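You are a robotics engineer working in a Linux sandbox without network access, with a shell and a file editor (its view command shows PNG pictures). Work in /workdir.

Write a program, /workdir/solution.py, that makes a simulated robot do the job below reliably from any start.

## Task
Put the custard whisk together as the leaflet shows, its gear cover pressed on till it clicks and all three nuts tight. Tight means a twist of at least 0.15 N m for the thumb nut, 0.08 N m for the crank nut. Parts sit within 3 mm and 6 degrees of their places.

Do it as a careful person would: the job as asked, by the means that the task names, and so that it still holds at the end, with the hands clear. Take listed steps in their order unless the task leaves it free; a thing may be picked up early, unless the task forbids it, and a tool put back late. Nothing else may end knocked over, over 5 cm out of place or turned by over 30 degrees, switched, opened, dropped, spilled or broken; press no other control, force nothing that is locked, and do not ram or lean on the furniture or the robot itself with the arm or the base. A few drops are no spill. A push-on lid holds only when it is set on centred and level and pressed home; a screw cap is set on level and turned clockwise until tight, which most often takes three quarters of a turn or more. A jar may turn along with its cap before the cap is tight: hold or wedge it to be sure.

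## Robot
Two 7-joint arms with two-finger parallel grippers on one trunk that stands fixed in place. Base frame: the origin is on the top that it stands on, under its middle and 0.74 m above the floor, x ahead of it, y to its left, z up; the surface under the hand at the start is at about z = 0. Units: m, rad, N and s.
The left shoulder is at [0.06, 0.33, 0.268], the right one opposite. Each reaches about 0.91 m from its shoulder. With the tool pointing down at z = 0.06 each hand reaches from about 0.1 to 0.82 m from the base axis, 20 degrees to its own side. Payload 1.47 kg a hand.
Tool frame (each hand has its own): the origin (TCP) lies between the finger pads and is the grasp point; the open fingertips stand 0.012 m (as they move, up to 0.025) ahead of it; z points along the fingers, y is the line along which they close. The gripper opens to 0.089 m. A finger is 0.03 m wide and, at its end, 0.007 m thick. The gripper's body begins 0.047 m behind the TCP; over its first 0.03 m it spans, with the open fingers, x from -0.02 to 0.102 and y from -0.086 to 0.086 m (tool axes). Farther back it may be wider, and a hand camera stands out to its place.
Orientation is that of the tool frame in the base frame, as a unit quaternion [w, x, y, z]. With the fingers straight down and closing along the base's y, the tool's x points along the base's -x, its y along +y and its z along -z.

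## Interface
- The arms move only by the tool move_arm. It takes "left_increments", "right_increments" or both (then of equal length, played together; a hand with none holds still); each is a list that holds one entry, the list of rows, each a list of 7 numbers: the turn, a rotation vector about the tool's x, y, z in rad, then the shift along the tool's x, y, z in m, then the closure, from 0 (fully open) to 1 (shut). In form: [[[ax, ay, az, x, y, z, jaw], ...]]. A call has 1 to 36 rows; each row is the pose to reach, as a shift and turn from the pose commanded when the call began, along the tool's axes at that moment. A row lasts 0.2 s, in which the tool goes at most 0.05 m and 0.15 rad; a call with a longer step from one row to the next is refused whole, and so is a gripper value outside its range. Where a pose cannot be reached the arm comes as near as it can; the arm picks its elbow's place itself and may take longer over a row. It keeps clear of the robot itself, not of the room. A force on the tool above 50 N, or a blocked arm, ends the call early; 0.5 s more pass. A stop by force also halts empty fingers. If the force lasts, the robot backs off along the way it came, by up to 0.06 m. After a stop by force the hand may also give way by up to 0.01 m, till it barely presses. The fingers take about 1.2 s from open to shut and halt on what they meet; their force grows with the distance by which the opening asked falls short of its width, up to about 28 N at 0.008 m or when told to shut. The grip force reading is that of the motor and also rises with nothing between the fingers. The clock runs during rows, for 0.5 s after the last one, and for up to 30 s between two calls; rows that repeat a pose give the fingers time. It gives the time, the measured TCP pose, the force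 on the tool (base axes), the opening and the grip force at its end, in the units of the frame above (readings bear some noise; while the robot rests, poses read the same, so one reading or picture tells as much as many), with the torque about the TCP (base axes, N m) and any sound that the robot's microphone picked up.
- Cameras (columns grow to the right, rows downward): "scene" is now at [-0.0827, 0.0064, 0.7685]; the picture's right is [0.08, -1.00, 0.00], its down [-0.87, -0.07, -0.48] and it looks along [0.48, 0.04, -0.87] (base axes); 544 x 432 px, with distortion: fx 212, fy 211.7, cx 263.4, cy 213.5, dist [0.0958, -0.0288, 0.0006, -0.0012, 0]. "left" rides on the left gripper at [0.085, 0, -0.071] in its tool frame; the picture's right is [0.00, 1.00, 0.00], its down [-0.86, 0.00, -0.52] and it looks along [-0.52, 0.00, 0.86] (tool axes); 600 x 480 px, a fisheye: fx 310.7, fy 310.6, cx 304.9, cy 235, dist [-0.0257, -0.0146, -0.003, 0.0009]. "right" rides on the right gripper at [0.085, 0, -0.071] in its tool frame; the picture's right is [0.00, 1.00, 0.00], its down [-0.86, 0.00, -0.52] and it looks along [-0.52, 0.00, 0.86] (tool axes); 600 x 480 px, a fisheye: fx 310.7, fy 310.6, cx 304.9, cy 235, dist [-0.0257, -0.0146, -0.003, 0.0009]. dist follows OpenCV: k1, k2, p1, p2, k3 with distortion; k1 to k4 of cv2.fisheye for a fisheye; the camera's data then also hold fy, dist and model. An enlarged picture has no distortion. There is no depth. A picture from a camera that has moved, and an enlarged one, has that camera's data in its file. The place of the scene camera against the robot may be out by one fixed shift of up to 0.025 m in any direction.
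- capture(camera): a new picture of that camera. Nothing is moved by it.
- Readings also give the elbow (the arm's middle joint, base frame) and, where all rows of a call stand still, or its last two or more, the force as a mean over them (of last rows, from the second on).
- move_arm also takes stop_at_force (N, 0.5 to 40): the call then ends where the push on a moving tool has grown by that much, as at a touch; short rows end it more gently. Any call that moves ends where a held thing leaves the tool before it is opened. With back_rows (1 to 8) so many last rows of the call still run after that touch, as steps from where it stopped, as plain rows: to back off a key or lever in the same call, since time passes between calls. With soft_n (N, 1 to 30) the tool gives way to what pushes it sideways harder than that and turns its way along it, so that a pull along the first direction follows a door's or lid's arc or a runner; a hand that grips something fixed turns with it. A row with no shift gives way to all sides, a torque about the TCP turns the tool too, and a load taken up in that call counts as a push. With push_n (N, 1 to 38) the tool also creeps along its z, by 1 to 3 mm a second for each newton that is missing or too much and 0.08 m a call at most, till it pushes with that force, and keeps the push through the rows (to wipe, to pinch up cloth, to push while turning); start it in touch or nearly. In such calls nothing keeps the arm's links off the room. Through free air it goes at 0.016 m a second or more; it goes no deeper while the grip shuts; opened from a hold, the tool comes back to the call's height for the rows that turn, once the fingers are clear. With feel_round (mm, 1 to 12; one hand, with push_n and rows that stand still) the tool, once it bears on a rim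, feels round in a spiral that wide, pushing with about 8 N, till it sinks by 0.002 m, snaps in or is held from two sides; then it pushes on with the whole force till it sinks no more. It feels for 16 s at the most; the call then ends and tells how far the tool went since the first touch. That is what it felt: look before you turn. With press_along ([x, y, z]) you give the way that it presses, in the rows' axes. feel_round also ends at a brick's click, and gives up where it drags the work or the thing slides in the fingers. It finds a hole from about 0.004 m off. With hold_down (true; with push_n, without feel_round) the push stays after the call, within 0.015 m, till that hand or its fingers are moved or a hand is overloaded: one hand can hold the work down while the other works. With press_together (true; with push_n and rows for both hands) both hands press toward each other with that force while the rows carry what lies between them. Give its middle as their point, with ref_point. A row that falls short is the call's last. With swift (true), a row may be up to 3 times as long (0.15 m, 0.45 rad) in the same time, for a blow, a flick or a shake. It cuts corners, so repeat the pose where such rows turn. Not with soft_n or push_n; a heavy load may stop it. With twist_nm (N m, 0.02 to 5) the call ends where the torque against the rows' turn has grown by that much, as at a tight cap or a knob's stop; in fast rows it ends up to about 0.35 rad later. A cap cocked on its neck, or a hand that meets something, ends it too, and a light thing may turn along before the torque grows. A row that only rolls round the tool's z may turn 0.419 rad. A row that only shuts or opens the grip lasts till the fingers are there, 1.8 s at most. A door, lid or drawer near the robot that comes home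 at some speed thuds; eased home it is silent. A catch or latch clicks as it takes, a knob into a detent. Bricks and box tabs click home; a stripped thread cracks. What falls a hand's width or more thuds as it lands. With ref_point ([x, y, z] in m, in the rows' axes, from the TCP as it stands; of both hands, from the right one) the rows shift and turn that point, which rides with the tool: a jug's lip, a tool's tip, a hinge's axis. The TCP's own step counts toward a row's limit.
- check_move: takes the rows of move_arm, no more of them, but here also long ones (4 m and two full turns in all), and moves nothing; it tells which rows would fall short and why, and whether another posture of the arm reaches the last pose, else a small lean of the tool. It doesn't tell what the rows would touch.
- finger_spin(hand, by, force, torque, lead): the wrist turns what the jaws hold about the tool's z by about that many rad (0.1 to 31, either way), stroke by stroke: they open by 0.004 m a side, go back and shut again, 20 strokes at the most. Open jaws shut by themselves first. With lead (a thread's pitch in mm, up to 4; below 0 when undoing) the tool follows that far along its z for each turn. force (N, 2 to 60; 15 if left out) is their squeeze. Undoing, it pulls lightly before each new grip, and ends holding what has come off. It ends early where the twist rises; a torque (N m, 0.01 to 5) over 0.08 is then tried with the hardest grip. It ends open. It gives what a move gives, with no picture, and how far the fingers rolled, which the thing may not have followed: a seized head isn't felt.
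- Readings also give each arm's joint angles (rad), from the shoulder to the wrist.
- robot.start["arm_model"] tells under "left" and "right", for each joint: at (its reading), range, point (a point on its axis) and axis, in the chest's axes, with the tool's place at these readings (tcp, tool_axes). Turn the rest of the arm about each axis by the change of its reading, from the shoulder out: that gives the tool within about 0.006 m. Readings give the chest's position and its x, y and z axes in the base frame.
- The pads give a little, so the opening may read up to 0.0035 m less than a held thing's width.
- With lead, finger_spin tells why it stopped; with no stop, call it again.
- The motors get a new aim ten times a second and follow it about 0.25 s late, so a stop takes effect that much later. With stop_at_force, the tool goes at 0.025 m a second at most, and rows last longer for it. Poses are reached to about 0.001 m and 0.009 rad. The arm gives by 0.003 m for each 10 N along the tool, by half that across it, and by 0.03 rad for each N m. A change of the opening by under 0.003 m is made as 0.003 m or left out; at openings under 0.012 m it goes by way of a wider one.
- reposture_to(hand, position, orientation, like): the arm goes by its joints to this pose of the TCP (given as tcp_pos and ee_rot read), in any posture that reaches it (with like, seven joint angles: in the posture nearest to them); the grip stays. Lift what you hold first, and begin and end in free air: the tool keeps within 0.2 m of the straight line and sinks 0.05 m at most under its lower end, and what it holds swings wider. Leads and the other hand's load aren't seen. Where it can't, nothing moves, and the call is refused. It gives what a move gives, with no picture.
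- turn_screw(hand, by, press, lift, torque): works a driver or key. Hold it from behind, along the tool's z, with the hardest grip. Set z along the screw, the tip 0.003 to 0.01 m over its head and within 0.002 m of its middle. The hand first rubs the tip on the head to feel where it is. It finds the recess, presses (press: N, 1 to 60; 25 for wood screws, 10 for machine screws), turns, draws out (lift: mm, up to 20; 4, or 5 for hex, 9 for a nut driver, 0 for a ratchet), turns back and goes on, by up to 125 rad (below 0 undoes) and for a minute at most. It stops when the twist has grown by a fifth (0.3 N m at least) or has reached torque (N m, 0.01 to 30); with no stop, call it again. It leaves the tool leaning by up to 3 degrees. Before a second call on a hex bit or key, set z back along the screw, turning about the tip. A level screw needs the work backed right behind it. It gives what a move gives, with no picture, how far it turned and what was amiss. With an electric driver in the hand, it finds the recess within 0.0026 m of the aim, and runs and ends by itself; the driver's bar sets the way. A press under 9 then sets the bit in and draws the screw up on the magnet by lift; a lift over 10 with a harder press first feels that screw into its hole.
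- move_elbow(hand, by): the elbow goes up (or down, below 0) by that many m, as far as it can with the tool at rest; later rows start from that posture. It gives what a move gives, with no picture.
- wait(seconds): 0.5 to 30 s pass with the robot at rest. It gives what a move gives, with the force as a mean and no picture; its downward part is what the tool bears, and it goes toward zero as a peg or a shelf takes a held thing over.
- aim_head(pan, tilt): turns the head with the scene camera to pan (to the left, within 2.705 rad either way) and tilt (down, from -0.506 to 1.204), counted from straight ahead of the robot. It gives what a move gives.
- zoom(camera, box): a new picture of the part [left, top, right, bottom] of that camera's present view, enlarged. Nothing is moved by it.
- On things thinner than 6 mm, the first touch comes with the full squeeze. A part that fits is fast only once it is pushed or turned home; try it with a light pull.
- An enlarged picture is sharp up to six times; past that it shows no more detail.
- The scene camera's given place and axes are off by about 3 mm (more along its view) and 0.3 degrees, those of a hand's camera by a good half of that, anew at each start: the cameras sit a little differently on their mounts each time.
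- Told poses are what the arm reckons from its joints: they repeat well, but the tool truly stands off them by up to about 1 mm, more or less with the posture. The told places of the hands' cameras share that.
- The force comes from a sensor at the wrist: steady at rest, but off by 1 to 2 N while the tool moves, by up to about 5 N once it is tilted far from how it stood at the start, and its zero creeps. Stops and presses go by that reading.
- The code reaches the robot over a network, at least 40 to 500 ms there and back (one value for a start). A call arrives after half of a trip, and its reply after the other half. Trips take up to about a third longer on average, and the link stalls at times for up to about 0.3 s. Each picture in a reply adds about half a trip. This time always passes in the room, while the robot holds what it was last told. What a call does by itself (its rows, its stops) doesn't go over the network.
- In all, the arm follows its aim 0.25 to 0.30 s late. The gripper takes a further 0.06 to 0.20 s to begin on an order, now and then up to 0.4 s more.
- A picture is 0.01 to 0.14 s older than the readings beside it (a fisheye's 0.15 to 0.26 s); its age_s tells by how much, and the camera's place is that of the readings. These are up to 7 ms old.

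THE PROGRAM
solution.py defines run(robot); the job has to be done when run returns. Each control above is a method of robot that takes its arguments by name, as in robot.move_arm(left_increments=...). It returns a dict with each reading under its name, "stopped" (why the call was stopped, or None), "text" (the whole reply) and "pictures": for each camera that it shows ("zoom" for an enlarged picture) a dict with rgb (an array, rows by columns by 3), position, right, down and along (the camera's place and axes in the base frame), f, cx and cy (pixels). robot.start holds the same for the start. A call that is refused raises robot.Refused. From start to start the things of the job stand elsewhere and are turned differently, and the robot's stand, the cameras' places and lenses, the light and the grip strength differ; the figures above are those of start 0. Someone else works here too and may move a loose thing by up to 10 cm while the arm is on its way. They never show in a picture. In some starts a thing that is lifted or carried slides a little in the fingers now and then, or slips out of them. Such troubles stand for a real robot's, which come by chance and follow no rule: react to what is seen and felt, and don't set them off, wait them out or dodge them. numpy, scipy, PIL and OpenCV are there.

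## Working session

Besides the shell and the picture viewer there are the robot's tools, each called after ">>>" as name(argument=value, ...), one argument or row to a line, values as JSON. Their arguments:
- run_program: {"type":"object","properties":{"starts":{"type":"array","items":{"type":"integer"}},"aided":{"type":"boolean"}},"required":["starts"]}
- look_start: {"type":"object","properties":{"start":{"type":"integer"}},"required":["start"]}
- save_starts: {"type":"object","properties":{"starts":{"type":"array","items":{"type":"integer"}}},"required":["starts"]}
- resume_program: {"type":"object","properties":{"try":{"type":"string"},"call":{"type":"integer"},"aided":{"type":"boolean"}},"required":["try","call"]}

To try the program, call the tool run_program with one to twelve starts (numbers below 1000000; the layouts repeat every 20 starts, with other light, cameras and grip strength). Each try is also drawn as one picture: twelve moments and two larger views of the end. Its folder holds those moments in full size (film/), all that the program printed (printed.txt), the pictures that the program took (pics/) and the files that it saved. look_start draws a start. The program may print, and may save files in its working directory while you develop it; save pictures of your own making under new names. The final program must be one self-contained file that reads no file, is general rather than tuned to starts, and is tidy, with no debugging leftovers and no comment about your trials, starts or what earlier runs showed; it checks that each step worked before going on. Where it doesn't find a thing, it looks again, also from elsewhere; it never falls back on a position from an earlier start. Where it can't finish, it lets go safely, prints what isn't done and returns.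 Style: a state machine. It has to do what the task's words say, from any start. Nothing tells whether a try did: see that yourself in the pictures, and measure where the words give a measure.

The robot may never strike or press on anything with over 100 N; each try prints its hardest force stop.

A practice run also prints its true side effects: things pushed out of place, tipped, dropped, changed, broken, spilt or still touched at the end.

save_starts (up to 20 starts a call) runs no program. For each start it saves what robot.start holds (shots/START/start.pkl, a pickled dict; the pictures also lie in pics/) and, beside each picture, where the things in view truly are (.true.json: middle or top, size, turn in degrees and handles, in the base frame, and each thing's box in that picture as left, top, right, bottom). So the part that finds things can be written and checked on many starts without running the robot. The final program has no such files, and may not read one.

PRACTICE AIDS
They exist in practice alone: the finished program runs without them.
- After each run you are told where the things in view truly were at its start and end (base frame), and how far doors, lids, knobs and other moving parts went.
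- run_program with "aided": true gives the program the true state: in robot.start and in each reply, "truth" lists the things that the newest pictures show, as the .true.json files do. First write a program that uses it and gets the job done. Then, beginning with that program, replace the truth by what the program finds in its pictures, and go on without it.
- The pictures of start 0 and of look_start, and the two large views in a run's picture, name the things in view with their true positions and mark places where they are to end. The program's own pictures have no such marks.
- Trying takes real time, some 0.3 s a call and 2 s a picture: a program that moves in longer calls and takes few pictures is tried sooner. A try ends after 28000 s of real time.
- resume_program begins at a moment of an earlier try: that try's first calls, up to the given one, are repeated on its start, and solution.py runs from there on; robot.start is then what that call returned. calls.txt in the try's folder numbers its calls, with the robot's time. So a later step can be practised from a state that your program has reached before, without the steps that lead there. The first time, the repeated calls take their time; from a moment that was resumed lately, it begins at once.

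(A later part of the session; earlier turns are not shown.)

```bash
cd /workdir && sed -n 303,316p dev/p6_job.py; cat dev/p0_head.py dev/p3_arm.py
```

```text
        arm.set_opening(0.0)
        if not -4.5 * MM < arm.opening - grasp.width < 2 * MM:
            raise Trouble("the fingers did not close on it as they should")
        arm.load, arm.grip, arm.sounds = thing, grasp.grip, ""
        clear = raised(arm.aim, 20 * MM)
        arm.follow(glide(arm.aim, clear, 5 * MM) + glide(clear, raised(clear, 25 * MM), 15 * MM))
        self.check_hold()
        return "carry" if self.fitting else "put_down"

    def holds(self):
        return self.arm.load is not None and self.arm.opening > self.grasp.width - 5 * MM

    def check_hold(self):
        if not self.holds():
"""Assembles the custard whisk with two arms.

Each part is found by its colour, measured by fitting its edges in the hand cameras' pictures, stood
upright if need be, measured again in the fingers and set in its place by sight and touch.
"""
import itertools
from dataclasses import dataclass, field, replace
from functools import lru_cache

import cv2
import numpy as np
from scipy.spatial import ConvexHull, cKDTree
from scipy.spatial.transform import Rotation

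MM = 1e-3
DEG = np.pi / 180
EX, EY, EZ = np.eye(3)


class Trouble(Exception):
    """A step did not work; the state machine decides what to do about it."""


class OutOfReach(Trouble):
    """An arm has no way to a pose, and has not set out."""


# ---------------------------------------------------------------------------------------------
# Rigid motions (4 x 4 matrices)
# ---------------------------------------------------------------------------------------------

def unit(v):
    return v / (np.linalg.norm(v, axis=-1, keepdims=True) + 1e-12)


def norm(v):
    return float(np.linalg.norm(v))


def wrap(angle, period=2 * np.pi):
    return (angle + period / 2) % period - period / 2


def turn(rotvec):
    pose = np.eye(4)
    pose[:3, :3] = cv2.Rodrigues(np.array(rotvec, float))[0]
    return pose


def shift(vector):
    pose = np.eye(4)
    pose[:3, 3] = vector
    return pose


def spin(angle):
    return turn(EZ * angle)


def frame(x, y, z, position):
    return shift(position) @ turn(Rotation.from_matrix(np.c_[x, y, z]).as_rotvec())


def placed(pose, position):
    pose = pose.copy()
    pose[:3, 3] = position
    return pose


def inverse(pose):
    result = np.eye(4)
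    result[:3, :3] = pose[:3, :3].T
    result[:3, 3] = -pose[:3, :3].T @ pose[:3, 3]
    return result


def apply(pose, points):
    return np.asarray(points) @ pose[:3, :3].T + pose[:3, 3]


def rotvec_of(pose):
    sine = np.array([pose[2, 1] - pose[1, 2], pose[0, 2] - pose[2, 0], pose[1, 0] - pose[0, 1]]) / 2
    cosine = (pose[0, 0] + pose[1, 1] + pose[2, 2] - 1) / 2
    if cosine < -0.99:
        return Rotation.from_matrix(pose[:3, :3]).as_rotvec()
    return sine / (norm(sine) + 1e-15) * np.arctan2(norm(sine), cosine)


def angle_between(a, b):
    return float(np.arctan2(norm(np.cross(a, b)), np.dot(a, b)))


def swing(a, b):
    """The rotation vector of the least turn that takes direction a to direction b."""
    axis = np.cross(a, b)
    if norm(axis) < 1e-9:
        axis = np.cross(a, EX if abs(a[0]) < 0.9 else EY)
    return unit(axis) * angle_between(a, b)


def tilt_of(pose):
    return angle_between(pose[:3, 2], EZ)


def yaw_of(pose):
    level = turn(swing(pose[:3, 2], EZ)) @ pose
    return float(np.arctan2(level[1, 0], level[0, 0]))


def heading(angle):
    return np.array([np.cos(angle), np.sin(angle), 0.0])


def gap_between(a, b):
    """Distance and angle between two poses."""
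    return norm(a[:3, 3] - b[:3, 3]), norm(rotvec_of(inverse(a) @ b))


FINGERS_DOWN = np.diag([-1.0, 1.0, -1.0, 1.0])


def tool_pose(position, yaw=0.0, pitch=0.0):
    """The tool pointing down; with pitch, its fingers lean away from the camera's side."""
    return shift(position) @ spin(yaw) @ FINGERS_DOWN @ turn(-EY * pitch)


# ---------------------------------------------------------------------------------------------
# Arms
# ---------------------------------------------------------------------------------------------

class Kinematics:
    """The arm's joints, to foresee which poses it reaches and which way its wrist has to turn."""

    def __init__(self, start, side):
        model = start["arm_model"][side]
        chest = shift(start["chest position"])
        self.at = np.array(model["at"])
        self.limits = np.array(model["range"])
        self.points = apply(chest, model["point"])
        self.axes = unit(np.array(model["axis"]))
        self.tool = chest @ frame(*model["tool_axes"], model["tcp"])
        self.shoulder = self.points[1]

    def chain(self, joints):
        """The tool's pose, and each joint's point and axis."""
        rot, offset = np.eye(3), np.zeros(3)
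        points, axes = np.empty((7, 3)), np.empty((7, 3))
        for i in range(7):
            points[i], axes[i] = rot @ self.points[i] + offset, rot @ self.axes[i]
            rot = rot @ cv2.Rodrigues(self.axes[i] * (joints[i] - self.at[i]))[0]
            offset = points[i] - rot @ self.points[i]
        pose = np.eye(4)
        pose[:3, :3] = rot
        return placed(pose, offset) @ self.tool, points, axes

    def follow(self, pose, joints, rounds=8):
        """Joints for a pose near the given joints' own, with the elbow drawn upright; None if there are none."""
        joints = np.array(joints, float)
        for _ in range(rounds):
            tool, points, axes = self.chain(joints)
            error = np.r_[pose[:3, 3] - tool[:3, 3], 0.3 * rotvec_of(pose @ tool.T)]
            jacobian = np.vstack([np.cross(axes, tool[:3, 3] - points).T, 0.3 * axes.T])
            solve = jacobian.T @ np.linalg.inv(jacobian @ jacobian.T + 1e-4 * np.eye(6))
            wish = np.zeros(7)
            wish[2] = -0.5 * joints[2]
            step = solve @ error + wish - solve @ (jacobian @ wish)
            joints += step * min(1.0, 0.6 / (np.abs(step).max() + 1e-9))
            if norm(error) < 2e-3 and np.abs(step).max() < 0.03:
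                break
        return joints if norm(error) < 5e-3 else None

    def posture(self, pose):
        """The arm's natural joints for a pose, or None."""
        wrist = pose[:3, 3] - 0.25 * pose[:3, 2] - self.shoulder
        joints = np.array([self.axes[0][2] * np.arctan2(wrist[1], wrist[0]), -0.3, 0, 2.4, 0, 1.0, 0])
        tool, _, axes = self.chain(joints)
        aligned = turn(swing(tool[:3, 2], pose[:3, 2])) @ tool
        joints[6] = rotvec_of(pose @ aligned.T) @ pose[:3, 2] * np.sign(axes[6] @ tool[:3, 2])
        joints = self.follow(pose, joints, 25)
        return None if joints is None else np.r_[joints[:6], wrap(joints[6])]

    def margin(self, joints):
        """How far the nearest joint is from its limit."""
        if joints is None:
            return -1.0
        return float(np.minimum(joints - self.limits[:, 0], self.limits[:, 1] - joints).min())


def glide(start, goal, step=0.04, roll=0.0, round_about=None):
    """Poses from start to goal, straight or round a vertical axis; lean and roll change evenly."""
    leans = [swing(-EZ, pose[:3, 2]) for pose in (start, goal)]
    yaws = [yaw_of(turn(-lean) @ pose @ FINGERS_DOWN) for lean, pose in zip(leans, (start, goal))]
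    rolled = roll + wrap(yaws[1] - yaws[0] - roll)
    swept = np.hypot(rolled, norm(leans[1] - leans[0]))
    shares = np.linspace(0, 1, 30)[:, None]
    track = start[:3, 3] + (goal[:3, 3] - start[:3, 3]) * shares
    if round_about is not None:
        ends = np.log([complex(*(pose[:2, 3] - round_about[:2])) for pose in (start, goal)])
        arc = np.exp(ends[0] + (ends[1] - ends[0]) * shares[:, 0])
        track[:, :2] = round_about[:2] + np.c_[arc.real, arc.imag]
    length = 29 * np.linalg.norm(np.diff(track, axis=0), axis=1).max()
    count = int(np.ceil(max(length / step, swept / min(0.13, step * 6), 1)))
    return [shift([np.interp(s, shares[:, 0], column) for column in track.T])
            @ turn(leans[0] + (leans[1] - leans[0]) * s) @ spin(yaws[0] + rolled * s) @ FINGERS_DOWN
            for s in np.arange(1, count + 1) / count]


def camera_pose(picture):
    return frame(picture["right"], picture["down"], picture["along"], picture["position"])


GIVE = 0.4 * MM  # how far the arm yields to each newton


class Arm:
    """One arm with its gripper and camera.

    aim: its commanded pose, as nearly as that can be told. load, grip: the part that it holds, and the pose of
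    that in the tool's frame. sounds: what was heard as it moved. refused: poses to which it found no way."""

    def __init__(self, robot, side):
        self.robot, self.side = robot, side
        self.kinematics = Kinematics(robot.start, side)
        self.lens = robot.start["pictures"][side]
        self.sounds, self.refused = "", []
        self.read(robot.start)
        self.mount = self.told_mount = inverse(self.pose) @ camera_pose(self.lens)
        self.asked = min(self.opening, WIDEST)
        self.white = self.load = self.grip = None

    def read(self, reply):
        w, x, y, z = reply[self.side + "_ee_rot"]
        self.pose = shift(reply[self.side + "_tcp_pos"]) @ turn(Rotation.from_quat([x, y, z, w]).as_rotvec())
        self.joints = np.array(reply[self.side + "_joint angles"])
        self.opening = reply[self.side + "_opening"]
        self.sounds += str(reply.get("heard") or "")
        self.aim = self.pose
        return reply

    @property
    def place(self):
        return self.pose[:3, 3].copy()

    def rows(self, poses):
        closure = float(np.clip(1 - self.asked / WIDEST, 0, 1))
        rows, rotvec = [], np.zeros(3)
        for pose in poses:
            step = inverse(self.aim) @ pose
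            short = rotvec_of(step)
            rotvec = min(short, short - 2 * np.pi * unit(short), key=lambda option: norm(option - rotvec))
            rows.append([*map(float, rotvec), *map(float, step[:3, 3]), closure])
        return {self.side + "_increments": [rows]}

    def reaches(self, path, then=()):
        """Asks whether the arm can go along a path, and on through some more poses."""
        rows = path[::-(len(path) // 30 + 1)][::-1] + list(then)
        return "fall short" not in self.robot.check_move(**self.rows(rows))["text"]

    def play(self, poses, **options):
        """One call, whatever comes of it."""
        if max(np.divide(gap_between(self.aim, poses[0]), (0.049, 0.148))) > 1:
            poses = glide(self.aim, poses[0])[:-1] + poses
        reply = self.read(self.robot.move_arm(**self.rows(poses[:36]), **options))
        if reply["stopped"]:
            return reply
        if "push_n" in options:
            self.aim = shift(-GIVE * np.array(reply[self.side + "_ft_force"])) @ self.pose
        elif gap_between(self.pose, poses[-1])[0] < 2.5 * MM:
            self.aim = placed(self.pose, 0.7 * poses[-1][:3, 3] + 0.3 * self.place)
        return reply

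    def follow(self, poses, **options):
        """Goes through poses in free air."""
        for first in range(0, len(poses), 20):
            part = poses[first:first + 20]
            stopped = self.play(part, **options)["stopped"]
            distance, angle = gap_between(self.pose, part[-1])
            if stopped or distance > 12 * MM or angle > 4 * DEG:
                raise Trouble(f"the {self.side} arm did not get where it was sent ({stopped})")

    def settle(self, pose, within=0.8 * MM):
        """Goes to a pose close by, and once more if the joints' play has left it too far off."""
        self.follow(glide(self.aim, pose, 5 * MM) + [pose], stop_at_force=8)
        if gap_between(self.pose, pose)[0] > within:
            self.follow([pose, pose])

    def feel(self, pose, force, step=2 * MM):
        """Goes slowly to a pose close by, or till it touches."""
        step = max(step, gap_between(self.aim, pose)[0] / 32)
        return self.play(glide(self.aim, pose, step) + [pose], stop_at_force=force)

    def unwind(self):
        """Takes the joints back to their natural posture; the hand must have room all round."""
        joints = self.kinematics.posture(self.pose)
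        if joints is not None:
            x, y, z, w = Rotation.from_matrix(self.pose[:3, :3]).as_quat().tolist()
            self.read(self.robot.reposture_to(hand=self.side, position=self.place.tolist(), orientation=[w, x, y, z],
                                              like=joints.tolist()))

    def spin(self, angle, **options):
        """Turns a nut stroke by stroke; tells why that stopped early, if it did."""
        options = {name: float(value) for name, value in options.items()}
        return self.read(self.robot.finger_spin(hand=self.side, by=float(angle), **options))["stopped"] or ""

    def set_opening(self, width):
        self.asked = width
        self.play([self.aim])

    def pixel_of(self, points):
        """Where points show in the hand camera's whole picture."""
        local = apply(inverse(self.pose @ self.mount), points)
        angle = np.arctan2(np.linalg.norm(local[..., :2], axis=-1), local[..., 2])[..., None]
        bent = angle * (1 + self.lens["dist"][0] * angle ** 2 + self.lens["dist"][1] * angle ** 4)
        return np.array([self.lens["cx"], self.lens["cy"]]) + self.lens["f"] * bent * unit(local[..., :2])

    def picture(self, box):
        shot = self.robot.zoom(camera=self.side, box=[int(side) for side in box])["pictures"]["zoom"]
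        self.pose = placed(camera_pose(shot) @ inverse(self.told_mount), self.place)
        return View(shot["rgb"], self.pose @ self.mount, shot["f"], (shot["cx"], shot["cy"]),
                    [(hand_shape(round(self.opening / MM)), self.pose)], self.white)

    def picture_of(self, points, border=8 * MM):
        """An enlarged picture that takes in these points."""
        pixels = self.pixel_of(np.vstack([np.reshape(points, (-1, 3)) + border * way for way in (*np.eye(3), *-np.eye(3))]))
        size = np.array(self.lens["rgb"].shape[1::-1])
        pixels = np.clip(pixels, 0, size)
        half = np.minimum(max(np.ptp(pixels, axis=0).max(), 100), size) / 2
        middle = np.clip((pixels.min(0) + pixels.max(0)) / 2, half, size - half)
        return self.picture([*(middle - half), *(middle + half)])

    def calibrate(self):
        """Finds how the camera really sits on the hand, by the outline of the open fingers."""
        views = []
        for box in ([110, 270, 230, 410], [385, 270, 505, 410]):
            view = self.picture(box)
            grey = cv2.GaussianBlur(view.rgb, (0, 0), 1).max(2)
            dark, light = np.percentile(grey, (20, 70))
            outline = np.interp(grey, (0.65 * dark + 0.35 * light, 0.35 * dark + 0.65 * light + 1), (0, 200))
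            views.append(View(np.dstack([outline] * 3), view.camera, view.focal, view.centre))
        pose = self.pose
        for reach in (6 * MM, 1.5 * MM):
            fit = fit_edges(finger_outline(), pose, views, reach, (4 * MM, 0.15 * DEG))
            pose = fit.pose
        note("fingers", Fit(inverse(self.pose) @ pose, fit.scores, fit.lengths, fit.slips))
        if fit.scores.min() < 0.35:
            return False
        self.mount = inverse(pose) @ self.pose @ self.mount
        return True
```

```bash
cd /workdir && cat dev/p5_plan.py
```

```text
# ---------------------------------------------------------------------------------------------
# Room for the hand, and ways through it
# ---------------------------------------------------------------------------------------------

FLOOR_GAP = 2 * MM


def clearance(things, pose, opening, load=None, floor=True):
    """How near the hand, and points that ride with it, come to the table and these things (up to 30 mm)."""
    opening = round(opening / MM)
    boxes = hand_boxes(opening) * MM
    points = apply(pose, hand_points(opening) if load is None else np.vstack([hand_points(opening), load]))
    least = min(30 * MM, points[:, 2].min()) if floor else 30 * MM
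    for thing in things:
        shape, local = thing.shape, inverse(thing.pose)
        if norm(thing.middle - pose[:3, 3] + 0.08 * pose[:3, 2]) > shape.radius + 0.24:
            continue
        skin = apply(inverse(pose) @ thing.pose, shape.skin)
        skin = skin[(np.abs(skin - [0.03, 0, -0.11]) < [0.11, 0.115, 0.17]).all(1), None]
        if len(skin):
            beyond = np.maximum(boxes[:, ::2] - skin, skin - boxes[:, 1::2])
            least = min(least, (np.linalg.norm(np.maximum(beyond, 0), axis=2) + np.minimum(beyond.max(2), 0)).min())
        near = points[np.linalg.norm(points - thing.middle, axis=1) < shape.radius + 20 * MM]
        if len(near):
            least = min(least, shape.distance(apply(local, near)))
    return float(least)


def forearm(arm, joints):
    """Points along the arm from its elbow to its wrist, which is the last but one."""
    points = arm.kinematics.chain(joints)[1]
    return np.vstack([np.linspace(points[3], points[5], 5), (points[5] + points[6]) / 2])


def arm_clearance(things, spine):
    """How near the wrist and forearm come to the table and the tall things on it."""
    least = spine[:, 2].min()
    for thing in things:
        if thing.kind in ("leaflet", "wall", "jar", "beater"):
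            least = min(least, thing.shape.distance(apply(inverse(thing.pose), spine)))
    return least - 0.06


def crowding(arm, pose, spine):
    """How far the hand and the forearm come into the room that the robot keeps round its arms' bases and its mast."""
    hand, base = apply(pose, hand_points(60))[:, :2], arm.kinematics.shoulder[:2]
    posts = ((base, 0.075, 0), (base * [1, -1], 0.135, 0.21), ((-0.05, 0), 0.06, 0.17))
    return sum(max(0.0, for_hand - np.linalg.norm(hand - post, axis=1).min(),
                   for_arm - np.linalg.norm(spine[:, :2] - post, axis=1).min()) for post, for_hand, for_arm in posts)


def strain(things, arm, pose):
    """How awkward a pose is for the arm; infinite where it cannot take it."""
    if any(np.divide(gap_between(pose, other), (60 * MM, 20 * DEG)).max() < 1 for other in arm.refused):
        return np.inf
    joints = arm.kinematics.posture(pose)
    margin = arm.kinematics.margin(joints)
    if margin < 0.07:
        return np.inf
    spine = forearm(arm, joints)
    stretch = norm(spine[-2] - arm.kinematics.shoulder)
    if stretch > 0.635 or arm_clearance(things, spine) < 10 * MM:
        return np.inf
    return 0.12 / margin + 0.15 / max(abs(joints[5]), 0.05) + 30 * max(0.0, stretch - 0.56) + 70 * crowding(arm, pose, spine)


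def backed(pose, distance):
    return pose @ shift(-EZ * distance)


def raised(pose, height):
    return shift(EZ * height) @ pose


def ways(arm, goal, load):
    """Paths to the goal: direct if it is close by, else over the top, rolling the wrist either way round."""
    start, shoulder = arm.pose, arm.kinematics.shoulder
    if norm((goal - start)[:2, 3]) < 0.09 and gap_between(start, goal)[1] < 50 * DEG:
        yield glide(start, goal, 0.03)
    points = hand_points(30) if load is None else np.vstack([hand_points(30), load])
    for floor, inward in ((0.125, 0), (0.18, 0), (0.23, 0), (0.16, 0.4)):
        first, last = (raised(pose, max(0.0, floor - apply(pose, points)[:, 2].min())) for pose in (start, goal))
        hub = shoulder + 0.3 * unit(((first + last)[:3, 3] / 2 - shoulder) * [1, 1, 0])
        hub[2] = max(first[2, 3], last[2, 3])
        first = shift(inward * (hub - first[:3, 3])) @ first
        for roll in (0, 3.8, -3.8):
            for middle in (glide(first, last, roll=roll), glide(first, last, roll=roll, round_about=shoulder),
                           glide(first, placed(first, hub)) + glide(placed(first, hub), placed(last, hub), roll=roll)
                           + glide(placed(last, hub), last)):
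                yield glide(start, first, 0.03) + middle + glide(last, goal, 0.03)


def tightness(things, arm, path):
    """How far the arm is likely to come near its limits along a path, in sum; infinite if it would meet something."""
    joints, total = arm.kinematics.posture(arm.pose), 0.0
    joints = arm.joints if joints is None else np.r_[joints[:6], arm.joints[6] + wrap(joints[6] - arm.joints[6])]
    for pose in path[::-2][::-1]:
        moved = arm.kinematics.follow(pose, joints, 6)
        if moved is None:
            total += 1.0
            continue
        joints, spine = moved, forearm(arm, moved)
        if arm_clearance(things, spine) < 0:
            return np.inf
        total += max(0.0, 0.12 - arm.kinematics.margin(joints))
    return total


def route(table, arm, goal, then=()):
    """The first path to a pose that is clear for the hand and its load, and from which the arm can go on; or None."""
    things = [thing for thing in table.things if thing is not arm.load]
    load = apply(arm.grip, arm.load.shape.skin[::3]) if arm.load else None
    opening = max(arm.opening, arm.asked)
    least = min(15 * MM, *(clearance(things, pose, opening, load) - 2 * MM for pose in (arm.pose, goal)))
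    doubtful = []
    for path in ways(arm, goal, load):
        if all(clearance(things, pose, opening, load) > least for pose in path):
            tight = tightness(things, arm, path)
            if tight == 0 and arm.reaches(path, then):
                return path + [goal]
            if 0 < tight < np.inf:
                doubtful.append((tight, path))
    for _, path in sorted(doubtful, key=lambda item: item[0])[:10]:
        if arm.reaches(path, then):
            return path + [goal]
    return None


def travel(table, arm, goal, then=()):
    """Takes the hand to a pose; if its joints are wound up too far for that, it unwinds them high over the table."""
    path = route(table, arm, goal, then)
    if path is None and abs(arm.joints[2]) > 0.8:
        aloft = route(table, arm, placed(arm.pose, arm.kinematics.shoulder * [0, 0.8, 0] + [0.34, 0, 0.36]))
        if aloft:
            arm.follow(aloft)
            arm.unwind()
            path = route(table, arm, goal, then)
    if path is None:
        arm.refused.append(goal)
        raise OutOfReach(f"the {arm.side} arm has no clear way")
    if len(path) < 7 and goal[2, 3] < arm.place[2]:
        arm.follow(path, stop_at_force=10)
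    else:
        arm.follow(path)


# ---------------------------------------------------------------------------------------------
# Choosing how to take hold of a part
# ---------------------------------------------------------------------------------------------

@dataclass
class Pinch:
    """Where the pads may close on a part: they touch it along an upright line (mm), a width apart."""
    low: float
    high: float
    width: float
    yaws: range = None
    fits: tuple = (0,)
    x: float = 0.0

    @property
    def line(self):
        return np.linspace([self.x, 0, self.low], [self.x, 0, self.high], 12) * MM


PINCHES = {
    "beater": [Pinch(73, 92, 7.9, fits=(0, 10, 20, 30, 40, 50, 60, 70)), Pinch(1, 14, 7.9, fits=())],
    "bridge": [Pinch(1.5, 10, 58, range(0, 360, 180))],
    "thumb nut": [Pinch(4.5, 18, 24.7)],
    "crank nut": [Pinch(4.5, 16, 22.7)],
    "small gear": [Pinch(2, 11, 33.2, range(0, 360, 30))],
    "large gear": [Pinch(23.5, 34, 14, range(0, 360, 60)), Pinch(14, 23, 20, fits=())],
    "cover": [Pinch(7, 25, 58, range(0, 360, 180))],
    "crank": [Pinch(2, 12, 24.2, range(0, 360, 180)), Pinch(18, 36, 20.8, range(0, 360, 90), (), 54)],
}


@dataclass
class Grasp:
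    """The tool's pose in the part's frame before the fingers shut, and the part's in the tool's after."""
    pose: np.ndarray
    grip: np.ndarray
    width: float
    opening: float
    cost: float
    is_round: bool

    def shifted(self, change):
        """The grasp after the part's pose was found changed; on a round place, its roll is not followed."""
        roll = spin(rotvec_of(change)[2] if self.is_round else 0.0)
        return replace(self, pose=roll.T @ self.pose, grip=self.grip @ roll)


STANDOFF, RETREAT, RELEASE = 40 * MM, 60 * MM, 9 * MM
RIGHTS_ITSELF = {"beater": 0, "crank": 24}  # from what tilt (degrees) a part that is let go falls flat


def aims(thing, fitting):
    """Cost, pinch, tool's pose on the line of contact, and skew for each way to come at a part as it lies.

    With a skew, the part turns into line on the table as the fingers shut."""
    up = thing.pose[2, :3]
    for pinch in PINCHES[thing.kind]:
        yaws = np.radians(pinch.yaws) if pinch.yaws else np.arctan2(up[1], up[0]) + np.arange(24) * 15 * DEG
        pitches = {sign * pitch for pitch in (pinch.fits if fitting else range(0, 181, 10)) for sign in (1, -1)}
        skews = (0, 12 * DEG, -12 * DEG) if abs(up[2]) < 0.6 or len(yaws) == 2 else (0,)
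        for yaw, pitch in itertools.product(yaws, np.radians(sorted(pitches))):
            aim = tool_pose(pinch.line.mean(0), yaw, pitch)
            lean, slope = angle_between(up, -aim[:3, 2]), abs(np.arcsin(up @ aim[:3, 1]))
            if lean < 52 * DEG and slope < (8 * DEG if pitch and pinch.yaws is None else 30 * DEG):
                cost = lean + 2 * slope + PINCHES[thing.kind].index(pinch)
                yield from ((cost + 6 * abs(skew), pinch, aim, skew) for skew in skews)
                yield from ((cost + 1.2, pinch, aim @ shift(EX * side * 7 * MM), 0) for side in (1, -1))


def room_beside(things, pose, opening):
    """How near the hand comes to anything but the table and the boards on its way in to a grasp."""
    standing = [thing for thing in things if thing.kind != "board"]
    return min(clearance(standing, backed(pose, back), opening, floor=False) for back in (0, STANDOFF / 2, STANDOFF))


def roomy_grasp(others, thing, pinch, aim, skew):
    """The grasp that goes as deep and opens as wide as there is room for, or None."""
    width, line = pinch.width * MM, pinch.line
    skewed = shift(aim[:3, 3]) @ turn(thing.pose[2, :3] * skew) @ shift(-aim[:3, 3])
    deepest = norm(line[-1] - line[0]) / 2 * abs(aim[2, 2]) + 5 * MM * abs(aim[2, 0])
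    for depth in np.arange(deepest, -4 * MM, -MM):
        held = backed(aim, tip_reach(width) - depth)
        x, _, z = apply(inverse(held), line).T
        contact = np.mean((np.abs(x) < 13 * MM) & (z < tip_reach(width) - 1.5 * MM))
        pose = thing.pose @ skewed @ held
        if contact < 0.45:
            return None
        if clearance(others, pose, width) > FLOOR_GAP:
            break
    for spare in (18 * MM, 12 * MM, 7 * MM):
        beside = room_beside(others, pose, width + spare)
        if beside > 2.5 * MM and clearance([*others, thing], pose, width + spare) > 0.8 * MM:
            cost = 1.5 * (1 - contact) + 30 * (18 * MM - spare) + 4 * MM / beside
            return Grasp(skewed @ held, inverse(held), width, width + spare, cost, pinch.yaws is None)
    return None


def best_pick(table, arms, thing, fitting, sequel):
    """The arm and grasp that best take a part, counting sequel(arm, grasp), the cost of what follows."""
    others = [other for other in table.things if other is not thing]
    options = []
    for (cost, pinch, aim, skew), arm in itertools.product(aims(thing, fitting), arms):
        pose = thing.pose @ aim
        outward = (pose[:3, 3] - arm.kinematics.shoulder) * [1, 1, 0]
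        if norm(outward) < 0.68:
            cost += 2 * norm(outward) + 0.15 * angle_between(outward, pose[:3, 0])
            options.append((cost, arm, pinch, aim, skew))
    found, sequels = [], {}
    for cost, arm, pinch, aim, skew in sorted(options, key=lambda option: option[0])[:1200]:
        grasp = roomy_grasp(others, thing, pinch, aim, skew)
        if grasp:
            cost += grasp.cost + max(strain(others, arm, backed(thing.pose @ grasp.pose, back)) for back in (0, STANDOFF))
        if grasp and cost < np.inf:
            key = arm, grasp.grip[:3, 0 if pinch.yaws else 2:].round(4).tobytes()
            if key not in sequels:
                sequels[key] = sequel(arm, grasp)
            if sequels[key] < np.inf:
                found.append((cost + sequels[key], arm, grasp))
        if len(found) == 12 or found and len(sequels) >= 10:
            break
    return min(found, key=lambda option: option[0])[1:] if found else None


def free_spots(table, thing, arm):
    """Flat places to put a part down, with the most room round them first."""
    others = [other for other in table.things if other is not thing and other.kind not in ("board", "wall")]
    outline = cKDTree(np.vstack([apply(other.pose, other.shape.skin) for other in others])[:, :2])
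    far, middle = table.all("leaflet")[0].pose[:2, 3]
    spots = []
    for x, y in itertools.product(np.arange(0.14, far + 0.05, 0.02), middle + np.arange(-0.5, 0.5, 0.02)):
        spot = np.array([x, y, 0.0])
        room = outline.query(spot[:2])[0] - thing.shape.radius
        distance = norm((spot - arm.kinematics.shoulder)[:2])
        if room > 15 * MM and 0.25 < distance < 0.56 and norm(spot[:2] - table.jar.pose[:2, 3]) > 0.1 and (
                x < far or abs(y - middle) > 0.22):
            floors = {table.floor(spot + point) for point in circle(thing.shape.radius + 8 * MM, 0, 8)}
            if len(floors) == 1:
                spots.append((min(room, 0.09) - 0.08 * norm(spot - thing.middle), spot + EZ * floors.pop()))
    chosen = []
    for _, spot in sorted(spots, key=lambda item: -item[0]):
        if len(chosen) < 5 and all(norm(spot - other) > 0.07 for other in chosen):
            chosen.append(spot)
    return chosen


def put_downs(thing, grip, spot, tilts):
    """Poses of the tool that leave a held part at a spot, tilted by one of these angles, with their costs."""
    axis = grip[:3, 2]
    upright = np.arctan2(-axis[0], -axis[2])
    corners = apply(grip, thing.shape.corners)
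    for tilt, short in itertools.product(tilts, np.radians(range(0, RIGHTS_ITSELF.get(thing.kind, 16) + 1, 8))):
        pitch = wrap(upright + tilt)
        pitch -= np.sign(pitch) * min(short, abs(pitch))
        level = tool_pose(np.zeros(3), 0, pitch)
        lowest = apply(level, corners)[:, 2].min()
        drop = max(0.0, lowest + 0.8 * MM - apply(level, hand_points(25))[:, 2].min())
        if abs(pitch) < 67 * DEG and drop < (14 if abs(pitch) < 10 * DEG else 4) * MM:
            middle = apply(level @ grip, thing.shape.middle)
            level = shift([-middle[0], -middle[1], drop - lowest]) @ level
            for yaw in np.arange(12) * 30 * DEG:
                yield 1.5 * abs(pitch) + 2 * short + drop / (5 * MM), shift(spot) @ spin(yaw) @ level


def retake_cost(things, arm, thing, pose):
    """How awkward a part would be to take again: from above, or leaning over its head if it lies."""
    up = pose[:3, 2]
    point, lying = apply(pose, PINCHES[thing.kind][0].line.mean(0)), abs(up[2]) < 0.6
    toward = np.arctan2(up[1], up[0]) if lying else yaw_of(pose)
    tools = [backed(tool_pose(point, toward + yaw, sign * lying * 25 * DEG), 28 * MM) for yaw, sign in ((0, -1), (np.pi, 1))]
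    return min(5.0, *(strain(things, arm, tool) + 10 * MM / max(clearance(things, tool, 45 * MM, floor=False), 1e-6)
                      for tool in tools))


def plan_put_down(table, arm, thing, grip, opening, tilts, spots):
    """The cost and the tool's pose of the best way to put a part down."""
    others = [other for other in table.things if other is not thing]
    beside = [other for other in others if other.kind != "board"]
    for spot in spots:
        options = []
        for cost, pose in sorted(put_downs(thing, grip, spot, tilts), key=lambda item: item[0])[:24]:
            room = clearance(beside, raised(pose, 12 * MM), opening, apply(grip, thing.shape.corners))
            if room > 10 * MM and clearance(others, pose, opening) > 0.5 * MM:
                cost += max(strain(others, arm, pose), strain(others, arm, backed(pose, STANDOFF)))
                options.append((cost + retake_cost(beside, arm, thing, pose @ grip), pose))
        best = min(options, key=lambda item: item[0], default=(np.inf, None))
        if best[0] < np.inf:
            return best
    return np.inf, None
```

```bash
cd /workdir && cat dev/p4_table.py
```

```text
# ---------------------------------------------------------------------------------------------
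# What is known of the table, and finding things on it
# ---------------------------------------------------------------------------------------------

CELL = 3 * MM
GRID = np.dstack([*np.meshgrid(np.arange(-0.06, 0.75, CELL), np.arange(-0.66, 0.72, CELL), indexing="ij"), np.zeros((270, 460))])
LEVEL = ((30 * MM, 30 * MM, 0.7 * MM), (0.2 * DEG, 0.2 * DEG, 10 * DEG))


@dataclass(eq=False)
class Thing:
    kind: str
    pose: np.ndarray
    score: float = 1.0
    seat: np.ndarray = None
    looks: list = field(default_factory=list)

    @property
    def shape(self):
        return SHAPES[self.kind]

    @property
    def middle(self):
        return apply(self.pose, self.shape.middle)

    @property
    def corners(self):
        return apply(self.pose, self.shape.corners)


def mosaic(views, tint, height, hiders=()):
    """A tint over the grid at some height, as the mean of the views, and where any view shows the grid."""
    total, weight = np.zeros((2, *GRID.shape[:2]), np.float32)
    for view in views:
        pixels, depth = view.project(GRID + EZ * height)
        pixels = np.where(depth[..., None] > 0.01, pixels, -9).astype(np.float32)
        free = 1 - cv2.dilate(view.silhouette([*view.blockers, *hiders]), np.ones((9, 9))).astype(np.float32)
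        seen = cv2.remap(free, pixels, None, cv2.INTER_NEAREST)
        seen *= (unit(view.eye - GRID)[..., 2] ** 8).astype(np.float32)
        total += seen * cv2.remap(view.tint(tint), pixels, None, cv2.INTER_LINEAR)
        weight += seen
    return total / (weight + 1e-9), weight > 0


def sweep(layers, yaws):
    """Level poses, best first, at which outlines (mm) cover the most of their evidence maps."""
    reach = int(max(np.abs(outline).max() for _, outlines in layers for outline, _ in outlines) * 1.42 * MM / CELL) + 1
    best, best_yaw = np.full(GRID.shape[:2], -np.inf), np.zeros(GRID.shape[:2])
    for yaw in yaws:
        score = 0
        for evidence, outlines in layers:
            kernel = np.zeros((2 * reach + 1,) * 2, np.float32)
            for outline, weight in outlines:
                cv2.fillConvexPoly(kernel, (apply(spin(yaw), outline)[:, 1::-1] * MM / CELL + reach + 0.5).astype(np.int32), weight)
            score = score + cv2.filter2D(evidence, -1, kernel, borderType=cv2.BORDER_CONSTANT)
        best_yaw[score > best] = yaw
        best = np.maximum(best, score)
    return [shift(GRID[cell]) @ spin(best_yaw[cell]) for cell in peaks(best, 0.12, 0)]


def peaks(score, apart, least):
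    size = 2 * int(apart / CELL) + 1
    cells = np.argwhere((score > least) & (score >= cv2.dilate(score, np.ones((size, size)))))
    return sorted(map(tuple, cells), key=lambda cell: -score[cell])


def matches(kind, site, floor, view, slack, keep):
    """The poses near a site, lying on that floor, whose edges best match the view."""
    shape = SHAPES[kind]
    cell = max(shape.radius / 42, 0.6 * MM)
    span = int(slack / cell)
    size = 2 * (int(1.25 * shape.radius / cell) + span + 2)
    local = view.aimed(site, size / 2 * cell, size)
    tensor = cv2.GaussianBlur(local.tensor(0.7), (0, 0), 0.6)
    strengths = [np.maximum(edge_strength(tensor, np.cos(a), np.sin(a)), 0) for a in np.arange(12) * np.pi / 12]
    clear = [cv2.GaussianBlur(cv2.dilate(s / (s + 0.03), np.ones((3, 3))), (0, 0), 0.8) for s in strengths]
    windows = np.lib.stride_tricks.sliding_window_view(np.float32(clear), (2 * span + 1,) * 2, (1, 2))
    found = []
    for rest in KINDS[kind].rests:
        height = floor - apply(rest, shape.corners - shape.middle)[:, 2].min()
        middle = local.on_plane(local.centre, height)
        points, tangents, weights = shape.template(unit(view.eye - middle) @ rest[:3, :3])
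        pixels, normals, _ = edge_normals(local, middle + apply(rest, points), apply(rest, tangents))
        columns, rows = np.clip(np.rint(pixels).astype(int) - span, 0, size - 2 * span - 1).T
        bins = np.rint(np.arctan2(normals[:, 1], normals[:, 0]) * 12 / np.pi).astype(int) % 12
        score = np.tensordot(np.float32(weights), windows[bins, rows, columns], 1)
        row, column = np.unravel_index(score.argmax(), score.shape)
        middle = local.on_plane(local.centre + [column - span, row - span], height)
        found.append((score.max(), shift(middle) @ rest @ shift(-shape.middle)))
    chosen = []
    for _, pose in sorted(found, key=lambda item: -item[0]):
        if all(angle_between(pose[:3, 2], other[:3, 2]) > 12 * DEG
               or norm(apply(pose, shape.middle) - apply(other, shape.middle)) > 6 * MM for other in chosen):
            chosen.append(pose)
        if len(chosen) == keep:
            break
    return chosen


def tint_share(kind, pose, view):
    """How well the colours inside a part's outline suit it, from 0 to 1."""
    shape = SHAPES[kind]
    pixels = view.project(apply(pose, shape.core))[0]
    columns, rows = pixels[view.sees(apply(pose, shape.core))].astype(int).T
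    if len(rows) == 0:
        return 0.0
    if kind == "beater":
        return 1 - float(np.mean(view.tint("red")[rows, columns]))
    return float(view.tint("ivory" if kind == "small gear" else KINDS[kind].tint)[rows, columns].mean())


class Table:
    def __init__(self, arms):
        self.things = [Thing("arm base", shift(arm.kinematics.shoulder * [1, 1, 0])) for arm in arms]
        self.things.append(Thing("mast", np.eye(4)))
        self.gone = []

    def forget(self, thing):
        """A thing is not there after all; what looks like it at that place is to be doubted."""
        self.things.remove(thing)
        self.gone.append(thing)

    def all(self, *kinds):
        return [thing for thing in self.things if thing.kind in kinds]

    def loose(self, kind):
        return [thing for thing in self.all(kind) if thing.seat is None]

    def hiders(self, *but):
        return [(thing.shape, thing.pose) for thing in self.things
                if thing not in but and thing.kind not in ("board", "block", "wall")]

    @property
    def jar(self):
        return self.all("jar")[0]

    @property
    def fitted(self):
        return [thing for thing in self.things if thing.seat is not None]

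    def move_jar(self, pose):
        self.jar.pose = pose
        for thing in self.fitted:
            thing.pose = pose @ thing.seat

    def whisk(self):
        """The jar and what is mounted on it, as one shape."""
        return joined([(self.jar.shape, np.eye(4)), *((thing.shape, thing.seat) for thing in self.fitted
                                                      if thing.kind in ("bridge", "thumb nut", "cover"))])

    def levelled(self, kind, pose):
        """The pose made exactly level, if the part lies flat as nearly as can be seen."""
        shape = SHAPES[kind]
        up = EZ * np.sign(pose[2, 2])
        if angle_between(pose[:3, 2], up) * np.ptp(shape.corners[:, :2], axis=0).max() > 2.5 * MM:
            return pose
        middle = apply(pose, shape.middle)
        return shift(middle) @ turn(swing(pose[:3, 2], up)) @ shift(-middle) @ pose

    def floor(self, point):
        """The height of the table or board under a point."""
        boards = [board for board in self.all("board", "block") if (np.abs(
            apply(inverse(board.pose), point) - board.shape.middle) < board.shape.corners.max(0))[:2].all()]
        return max([board.corners[:, 2].max() for board in boards], default=0.0)

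    def find_fixtures(self, views):
        if not self.all("leaflet"):
            self.find_leaflet(views)
        self.find_jar(views)
        if not self.all("block"):
            self.things = [thing for thing in self.things if thing.kind != "board"]
            self.find_boards(views)

    def best_level(self, kind, shape, poses, views, reach, least):
        """The best fit of a shape that stands level, from any of these poses."""
        views = [view.behind(self.hiders(*self.all(kind), *self.fitted)) for view in views]
        fits = [fit_edges(shape, pose, facing(views, shape, pose, 3), reach, LEVEL, play=MM) for pose in poses]
        fit = max(fits, key=lambda fit: fit.score, default=None)
        if fit is None or fit.score < least:
            raise Trouble(f"the {kind} is not to be seen")
        note(kind, fit)
        return fit.pose

    def add_level(self, kind, poses, views, reach, least):
        self.things.append(Thing(kind, self.best_level(kind, SHAPES[kind], poses, views, reach, least)))
        return self.things[-1]

    def find_leaflet(self, views):
        """By its two red drawings of the finished whisk, and the print above them."""
        layers = []
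        for height, y0, y1 in ((42, -176, -72), (58, -27, 71)):
            x = height / np.tan(62 * DEG)
            layers.append((mosaic(views, "red", height * MM, self.hiders())[0],
                           [(rectangle(x - 24, x + 24, y0 - 20, y1 + 20, 0), -0.5), (rectangle(x - 9, x + 9, y0, y1, 0), 1)]))
        layers.append((mosaic(views, "busy", 0.115, self.hiders())[0], [(rectangle(50, 72, -200, 200, 0), 0.25)]))
        poses = [pose @ spin(yaw * DEG) for pose in sweep(layers, np.arange(-12, 13, 2) * DEG)[:2] for yaw in (-2, 2)]
        leaflet = self.add_level("leaflet", poses, views, 10 * MM, 0.12)
        self.things.append(Thing("wall", shift(EX * (leaflet.pose[0, 3] + 0.2))))

    def find_jar(self, views):
        """By its red rim and lugs, and the bridge once that is on."""
        red, _ = mosaic(views, "red", LUG_TOP * MM, self.hiders(*self.all("jar"), *self.fitted))
        outlines = [(circle(112, 0), -0.3), (rectangle(-102, 102, -14, 14, 0), 1), (circle(71, 0), 1), (circle(60, 0), -0.5)]
        outlines += [(rectangle(-105, 105, -29, 29, 0), 1) for thing in self.fitted if thing.kind == "bridge"]
        poses = sweep([(red, outlines)], np.arange(0, 180, 5) * DEG)[:2]
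        if not self.all("jar"):
            self.add_level("jar", poses, views, 8 * MM, 0.15)
            return
        before = yaw_of(self.jar.pose)
        poses = [placed(spin(before + wrap(yaw_of(pose) - before, np.pi)), pose[:3, 3]) for pose in poses]
        self.move_jar(self.best_level("jar", self.whisk(), [self.jar.pose, *poses], views, 8 * MM, 0.15))

    def find_boards(self, views):
        wood, seen = mosaic(views, "wood", 10 * MM, self.hiders())
        outlines = [(rectangle(-135, 135, -150, 150, 0), -1), (rectangle(-120, 120, -135, 135, 0), 1)]
        poses = sweep([(wood - 0.3 * seen, outlines)], np.arange(-90, 90, 3) * DEG)
        boards = [self.add_level("board", poses[k:k + 1], views, 8 * MM, 0.1) for k in (0, 1)]
        self.add_level("block", [board.pose @ spin(yaw) @ shift([-0.05, 0.06, 0.01]) for board in boards
                                 for yaw in (0, np.pi)], views, 3 * MM, 0.05)

    def measure(self, kind, pose, views, reach, *but):
        """A loose part's fit in the views, scored by its edges and its colour."""
        shape = SHAPES[kind]
        views = facing([view.behind(self.hiders(*but)) for view in views], shape, pose, 2)
        sure_of_depth = len(views) > 1 or norm(views[0].eye - pose[:3, 3]) < 0.3
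        fit = fit_edges(shape, pose, views, reach, ((6 * MM, 6 * MM, 6 * MM if sure_of_depth else MM), 15 * DEG),
                        play=0.7 * MM, most=400)
        fit.scores *= min(1.0, 0.3 + 1.1 * max(tint_share(kind, fit.pose, view) for view in views))
        fit.scores *= min(1.0, max(share_seen(shape, fit.pose, view) for view in views) / 0.7)
        fit.scores *= 1.0 if apply(fit.pose, shape.corners)[:, 2].min() > -9 * MM else 0.5
        return fit

    def identify(self, kind, site, views, tries, *but):
        """Fits of a part of this kind near a site, however it lies; the best comes first."""
        shape = SHAPES[kind]
        view = facing([view.behind(self.hiders(*but)) for view in views], shape, shift(site - shape.middle), 1)[0]
        poses = matches(kind, site, min(self.floor(site), 10 * MM), view, KINDS[kind].slack, tries)
        fits = [self.measure(kind, pose, views, 2.5 * MM + shape.radius / 20, *but) for pose in poses]
        return sorted(fits, key=lambda fit: -fit.support)

    def examine(self, thing, view):
        """The best fit of a part in a picture from close by."""
        kind = thing.kind
        fits = self.identify(kind, thing.middle, [view], 40 if "nut" in kind else 16, thing)[:5]
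        rolls = (22, 45, 67) if kind == "beater" else ()
        poses = [thing.pose, *(fits[0].pose @ spin(roll * DEG) for roll in rolls)]
        fits += [self.measure(kind, pose, [view], 3 * MM, thing) for pose in poses]
        return max((self.measure(kind, fit.pose, [view], 1.2 * MM, thing) for fit in fits), key=lambda fit: fit.support)

    def find(self, kind, views, least=0.1, near=None):
        """Looks for the missing parts of a kind, everywhere or near a point, and adds those that it finds."""
        traits = KINDS[kind]
        missing = traits.count - len(self.all(kind))
        if not missing:
            return
        height = 25 * MM if kind in ("beater", "crank", "cover") else 18 * MM
        evidence, _ = mosaic(views, traits.tint, height, self.hiders())
        x, y = self.all("leaflet")[0].pose[:2, 3]
        evidence[(GRID[..., 0] > x + 0.2) | (np.abs(GRID[..., 1] - y) > 0.6)] = 0
        if near is not None:
            evidence[np.linalg.norm((GRID - near)[..., :2], axis=2) > 0.16 + SHAPES[kind].radius] = 0
        evidence = cv2.GaussianBlur(evidence, (0, 0), traits.spread / CELL)
        cells = peaks(evidence, 1.5 * traits.spread, 0.04)[:missing + (4 if traits.tint == "busy" else 2)]
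        fits = [self.identify(kind, GRID[cell] + EZ * height, views, 4)[0] for cell in cells]
        for fit in fits:
            fit.scores *= 0.7 ** sum(thing.kind == kind and norm(apply(fit.pose, thing.shape.middle) - thing.middle) < 25 * MM
                                     for thing in self.gone)
        for fit in sorted(fits, key=lambda fit: -fit.score):
            thing = Thing(kind, fit.pose, fit.score)
            note(kind, fit)
            if fit.score > least and len(self.all(kind)) < traits.count and all(
                    norm(thing.middle - other.middle) > 20 * MM for other in self.all(kind)):
                self.things.append(thing)


def keyed(kind, pose, view, turns, play=0.3 * MM):
    """The fit of a part's square or hexagon, from whichever of these turns (degrees) suits the view best."""
    return max((fit_edges(KEYS[kind], pose @ spin(angle * DEG), [view], 3 * play, (play, (0.1 * DEG, 0.1 * DEG, 3 * DEG)),
                          pose[:3, :3], most=200) for angle in turns), key=lambda fit: fit.score)


def phased(kind, pose, view):
    """A gear looks the same turned by a tooth, but for its key: the pose turned so that this fits too."""
    pitch = {"small gear": 30, "large gear": 20}.get(kind)
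    if pitch is None:
        return pose
    turned = rotvec_of(inverse(pose) @ keyed(kind, pose, view, (0, pitch, -pitch)).pose)[2]
    return pose @ spin(round(turned / DEG / pitch) * pitch * DEG)


def share_seen(shape, pose, view):
    return float(view.sees(apply(pose, shape.points[::max(1, len(shape.points) // 40)])).mean())


def facing(views, shape, pose, count):
    """The views that show a thing best."""
    merits = [share_seen(shape, pose, view) ** 2 / norm(apply(pose, shape.middle) - view.eye) for view in views]
    order = np.argsort(merits)[::-1][:count]
    return [views[k] for k in order if merits[k] >= 0.25 * merits[order[0]]]


def note(*a):
    pass
```

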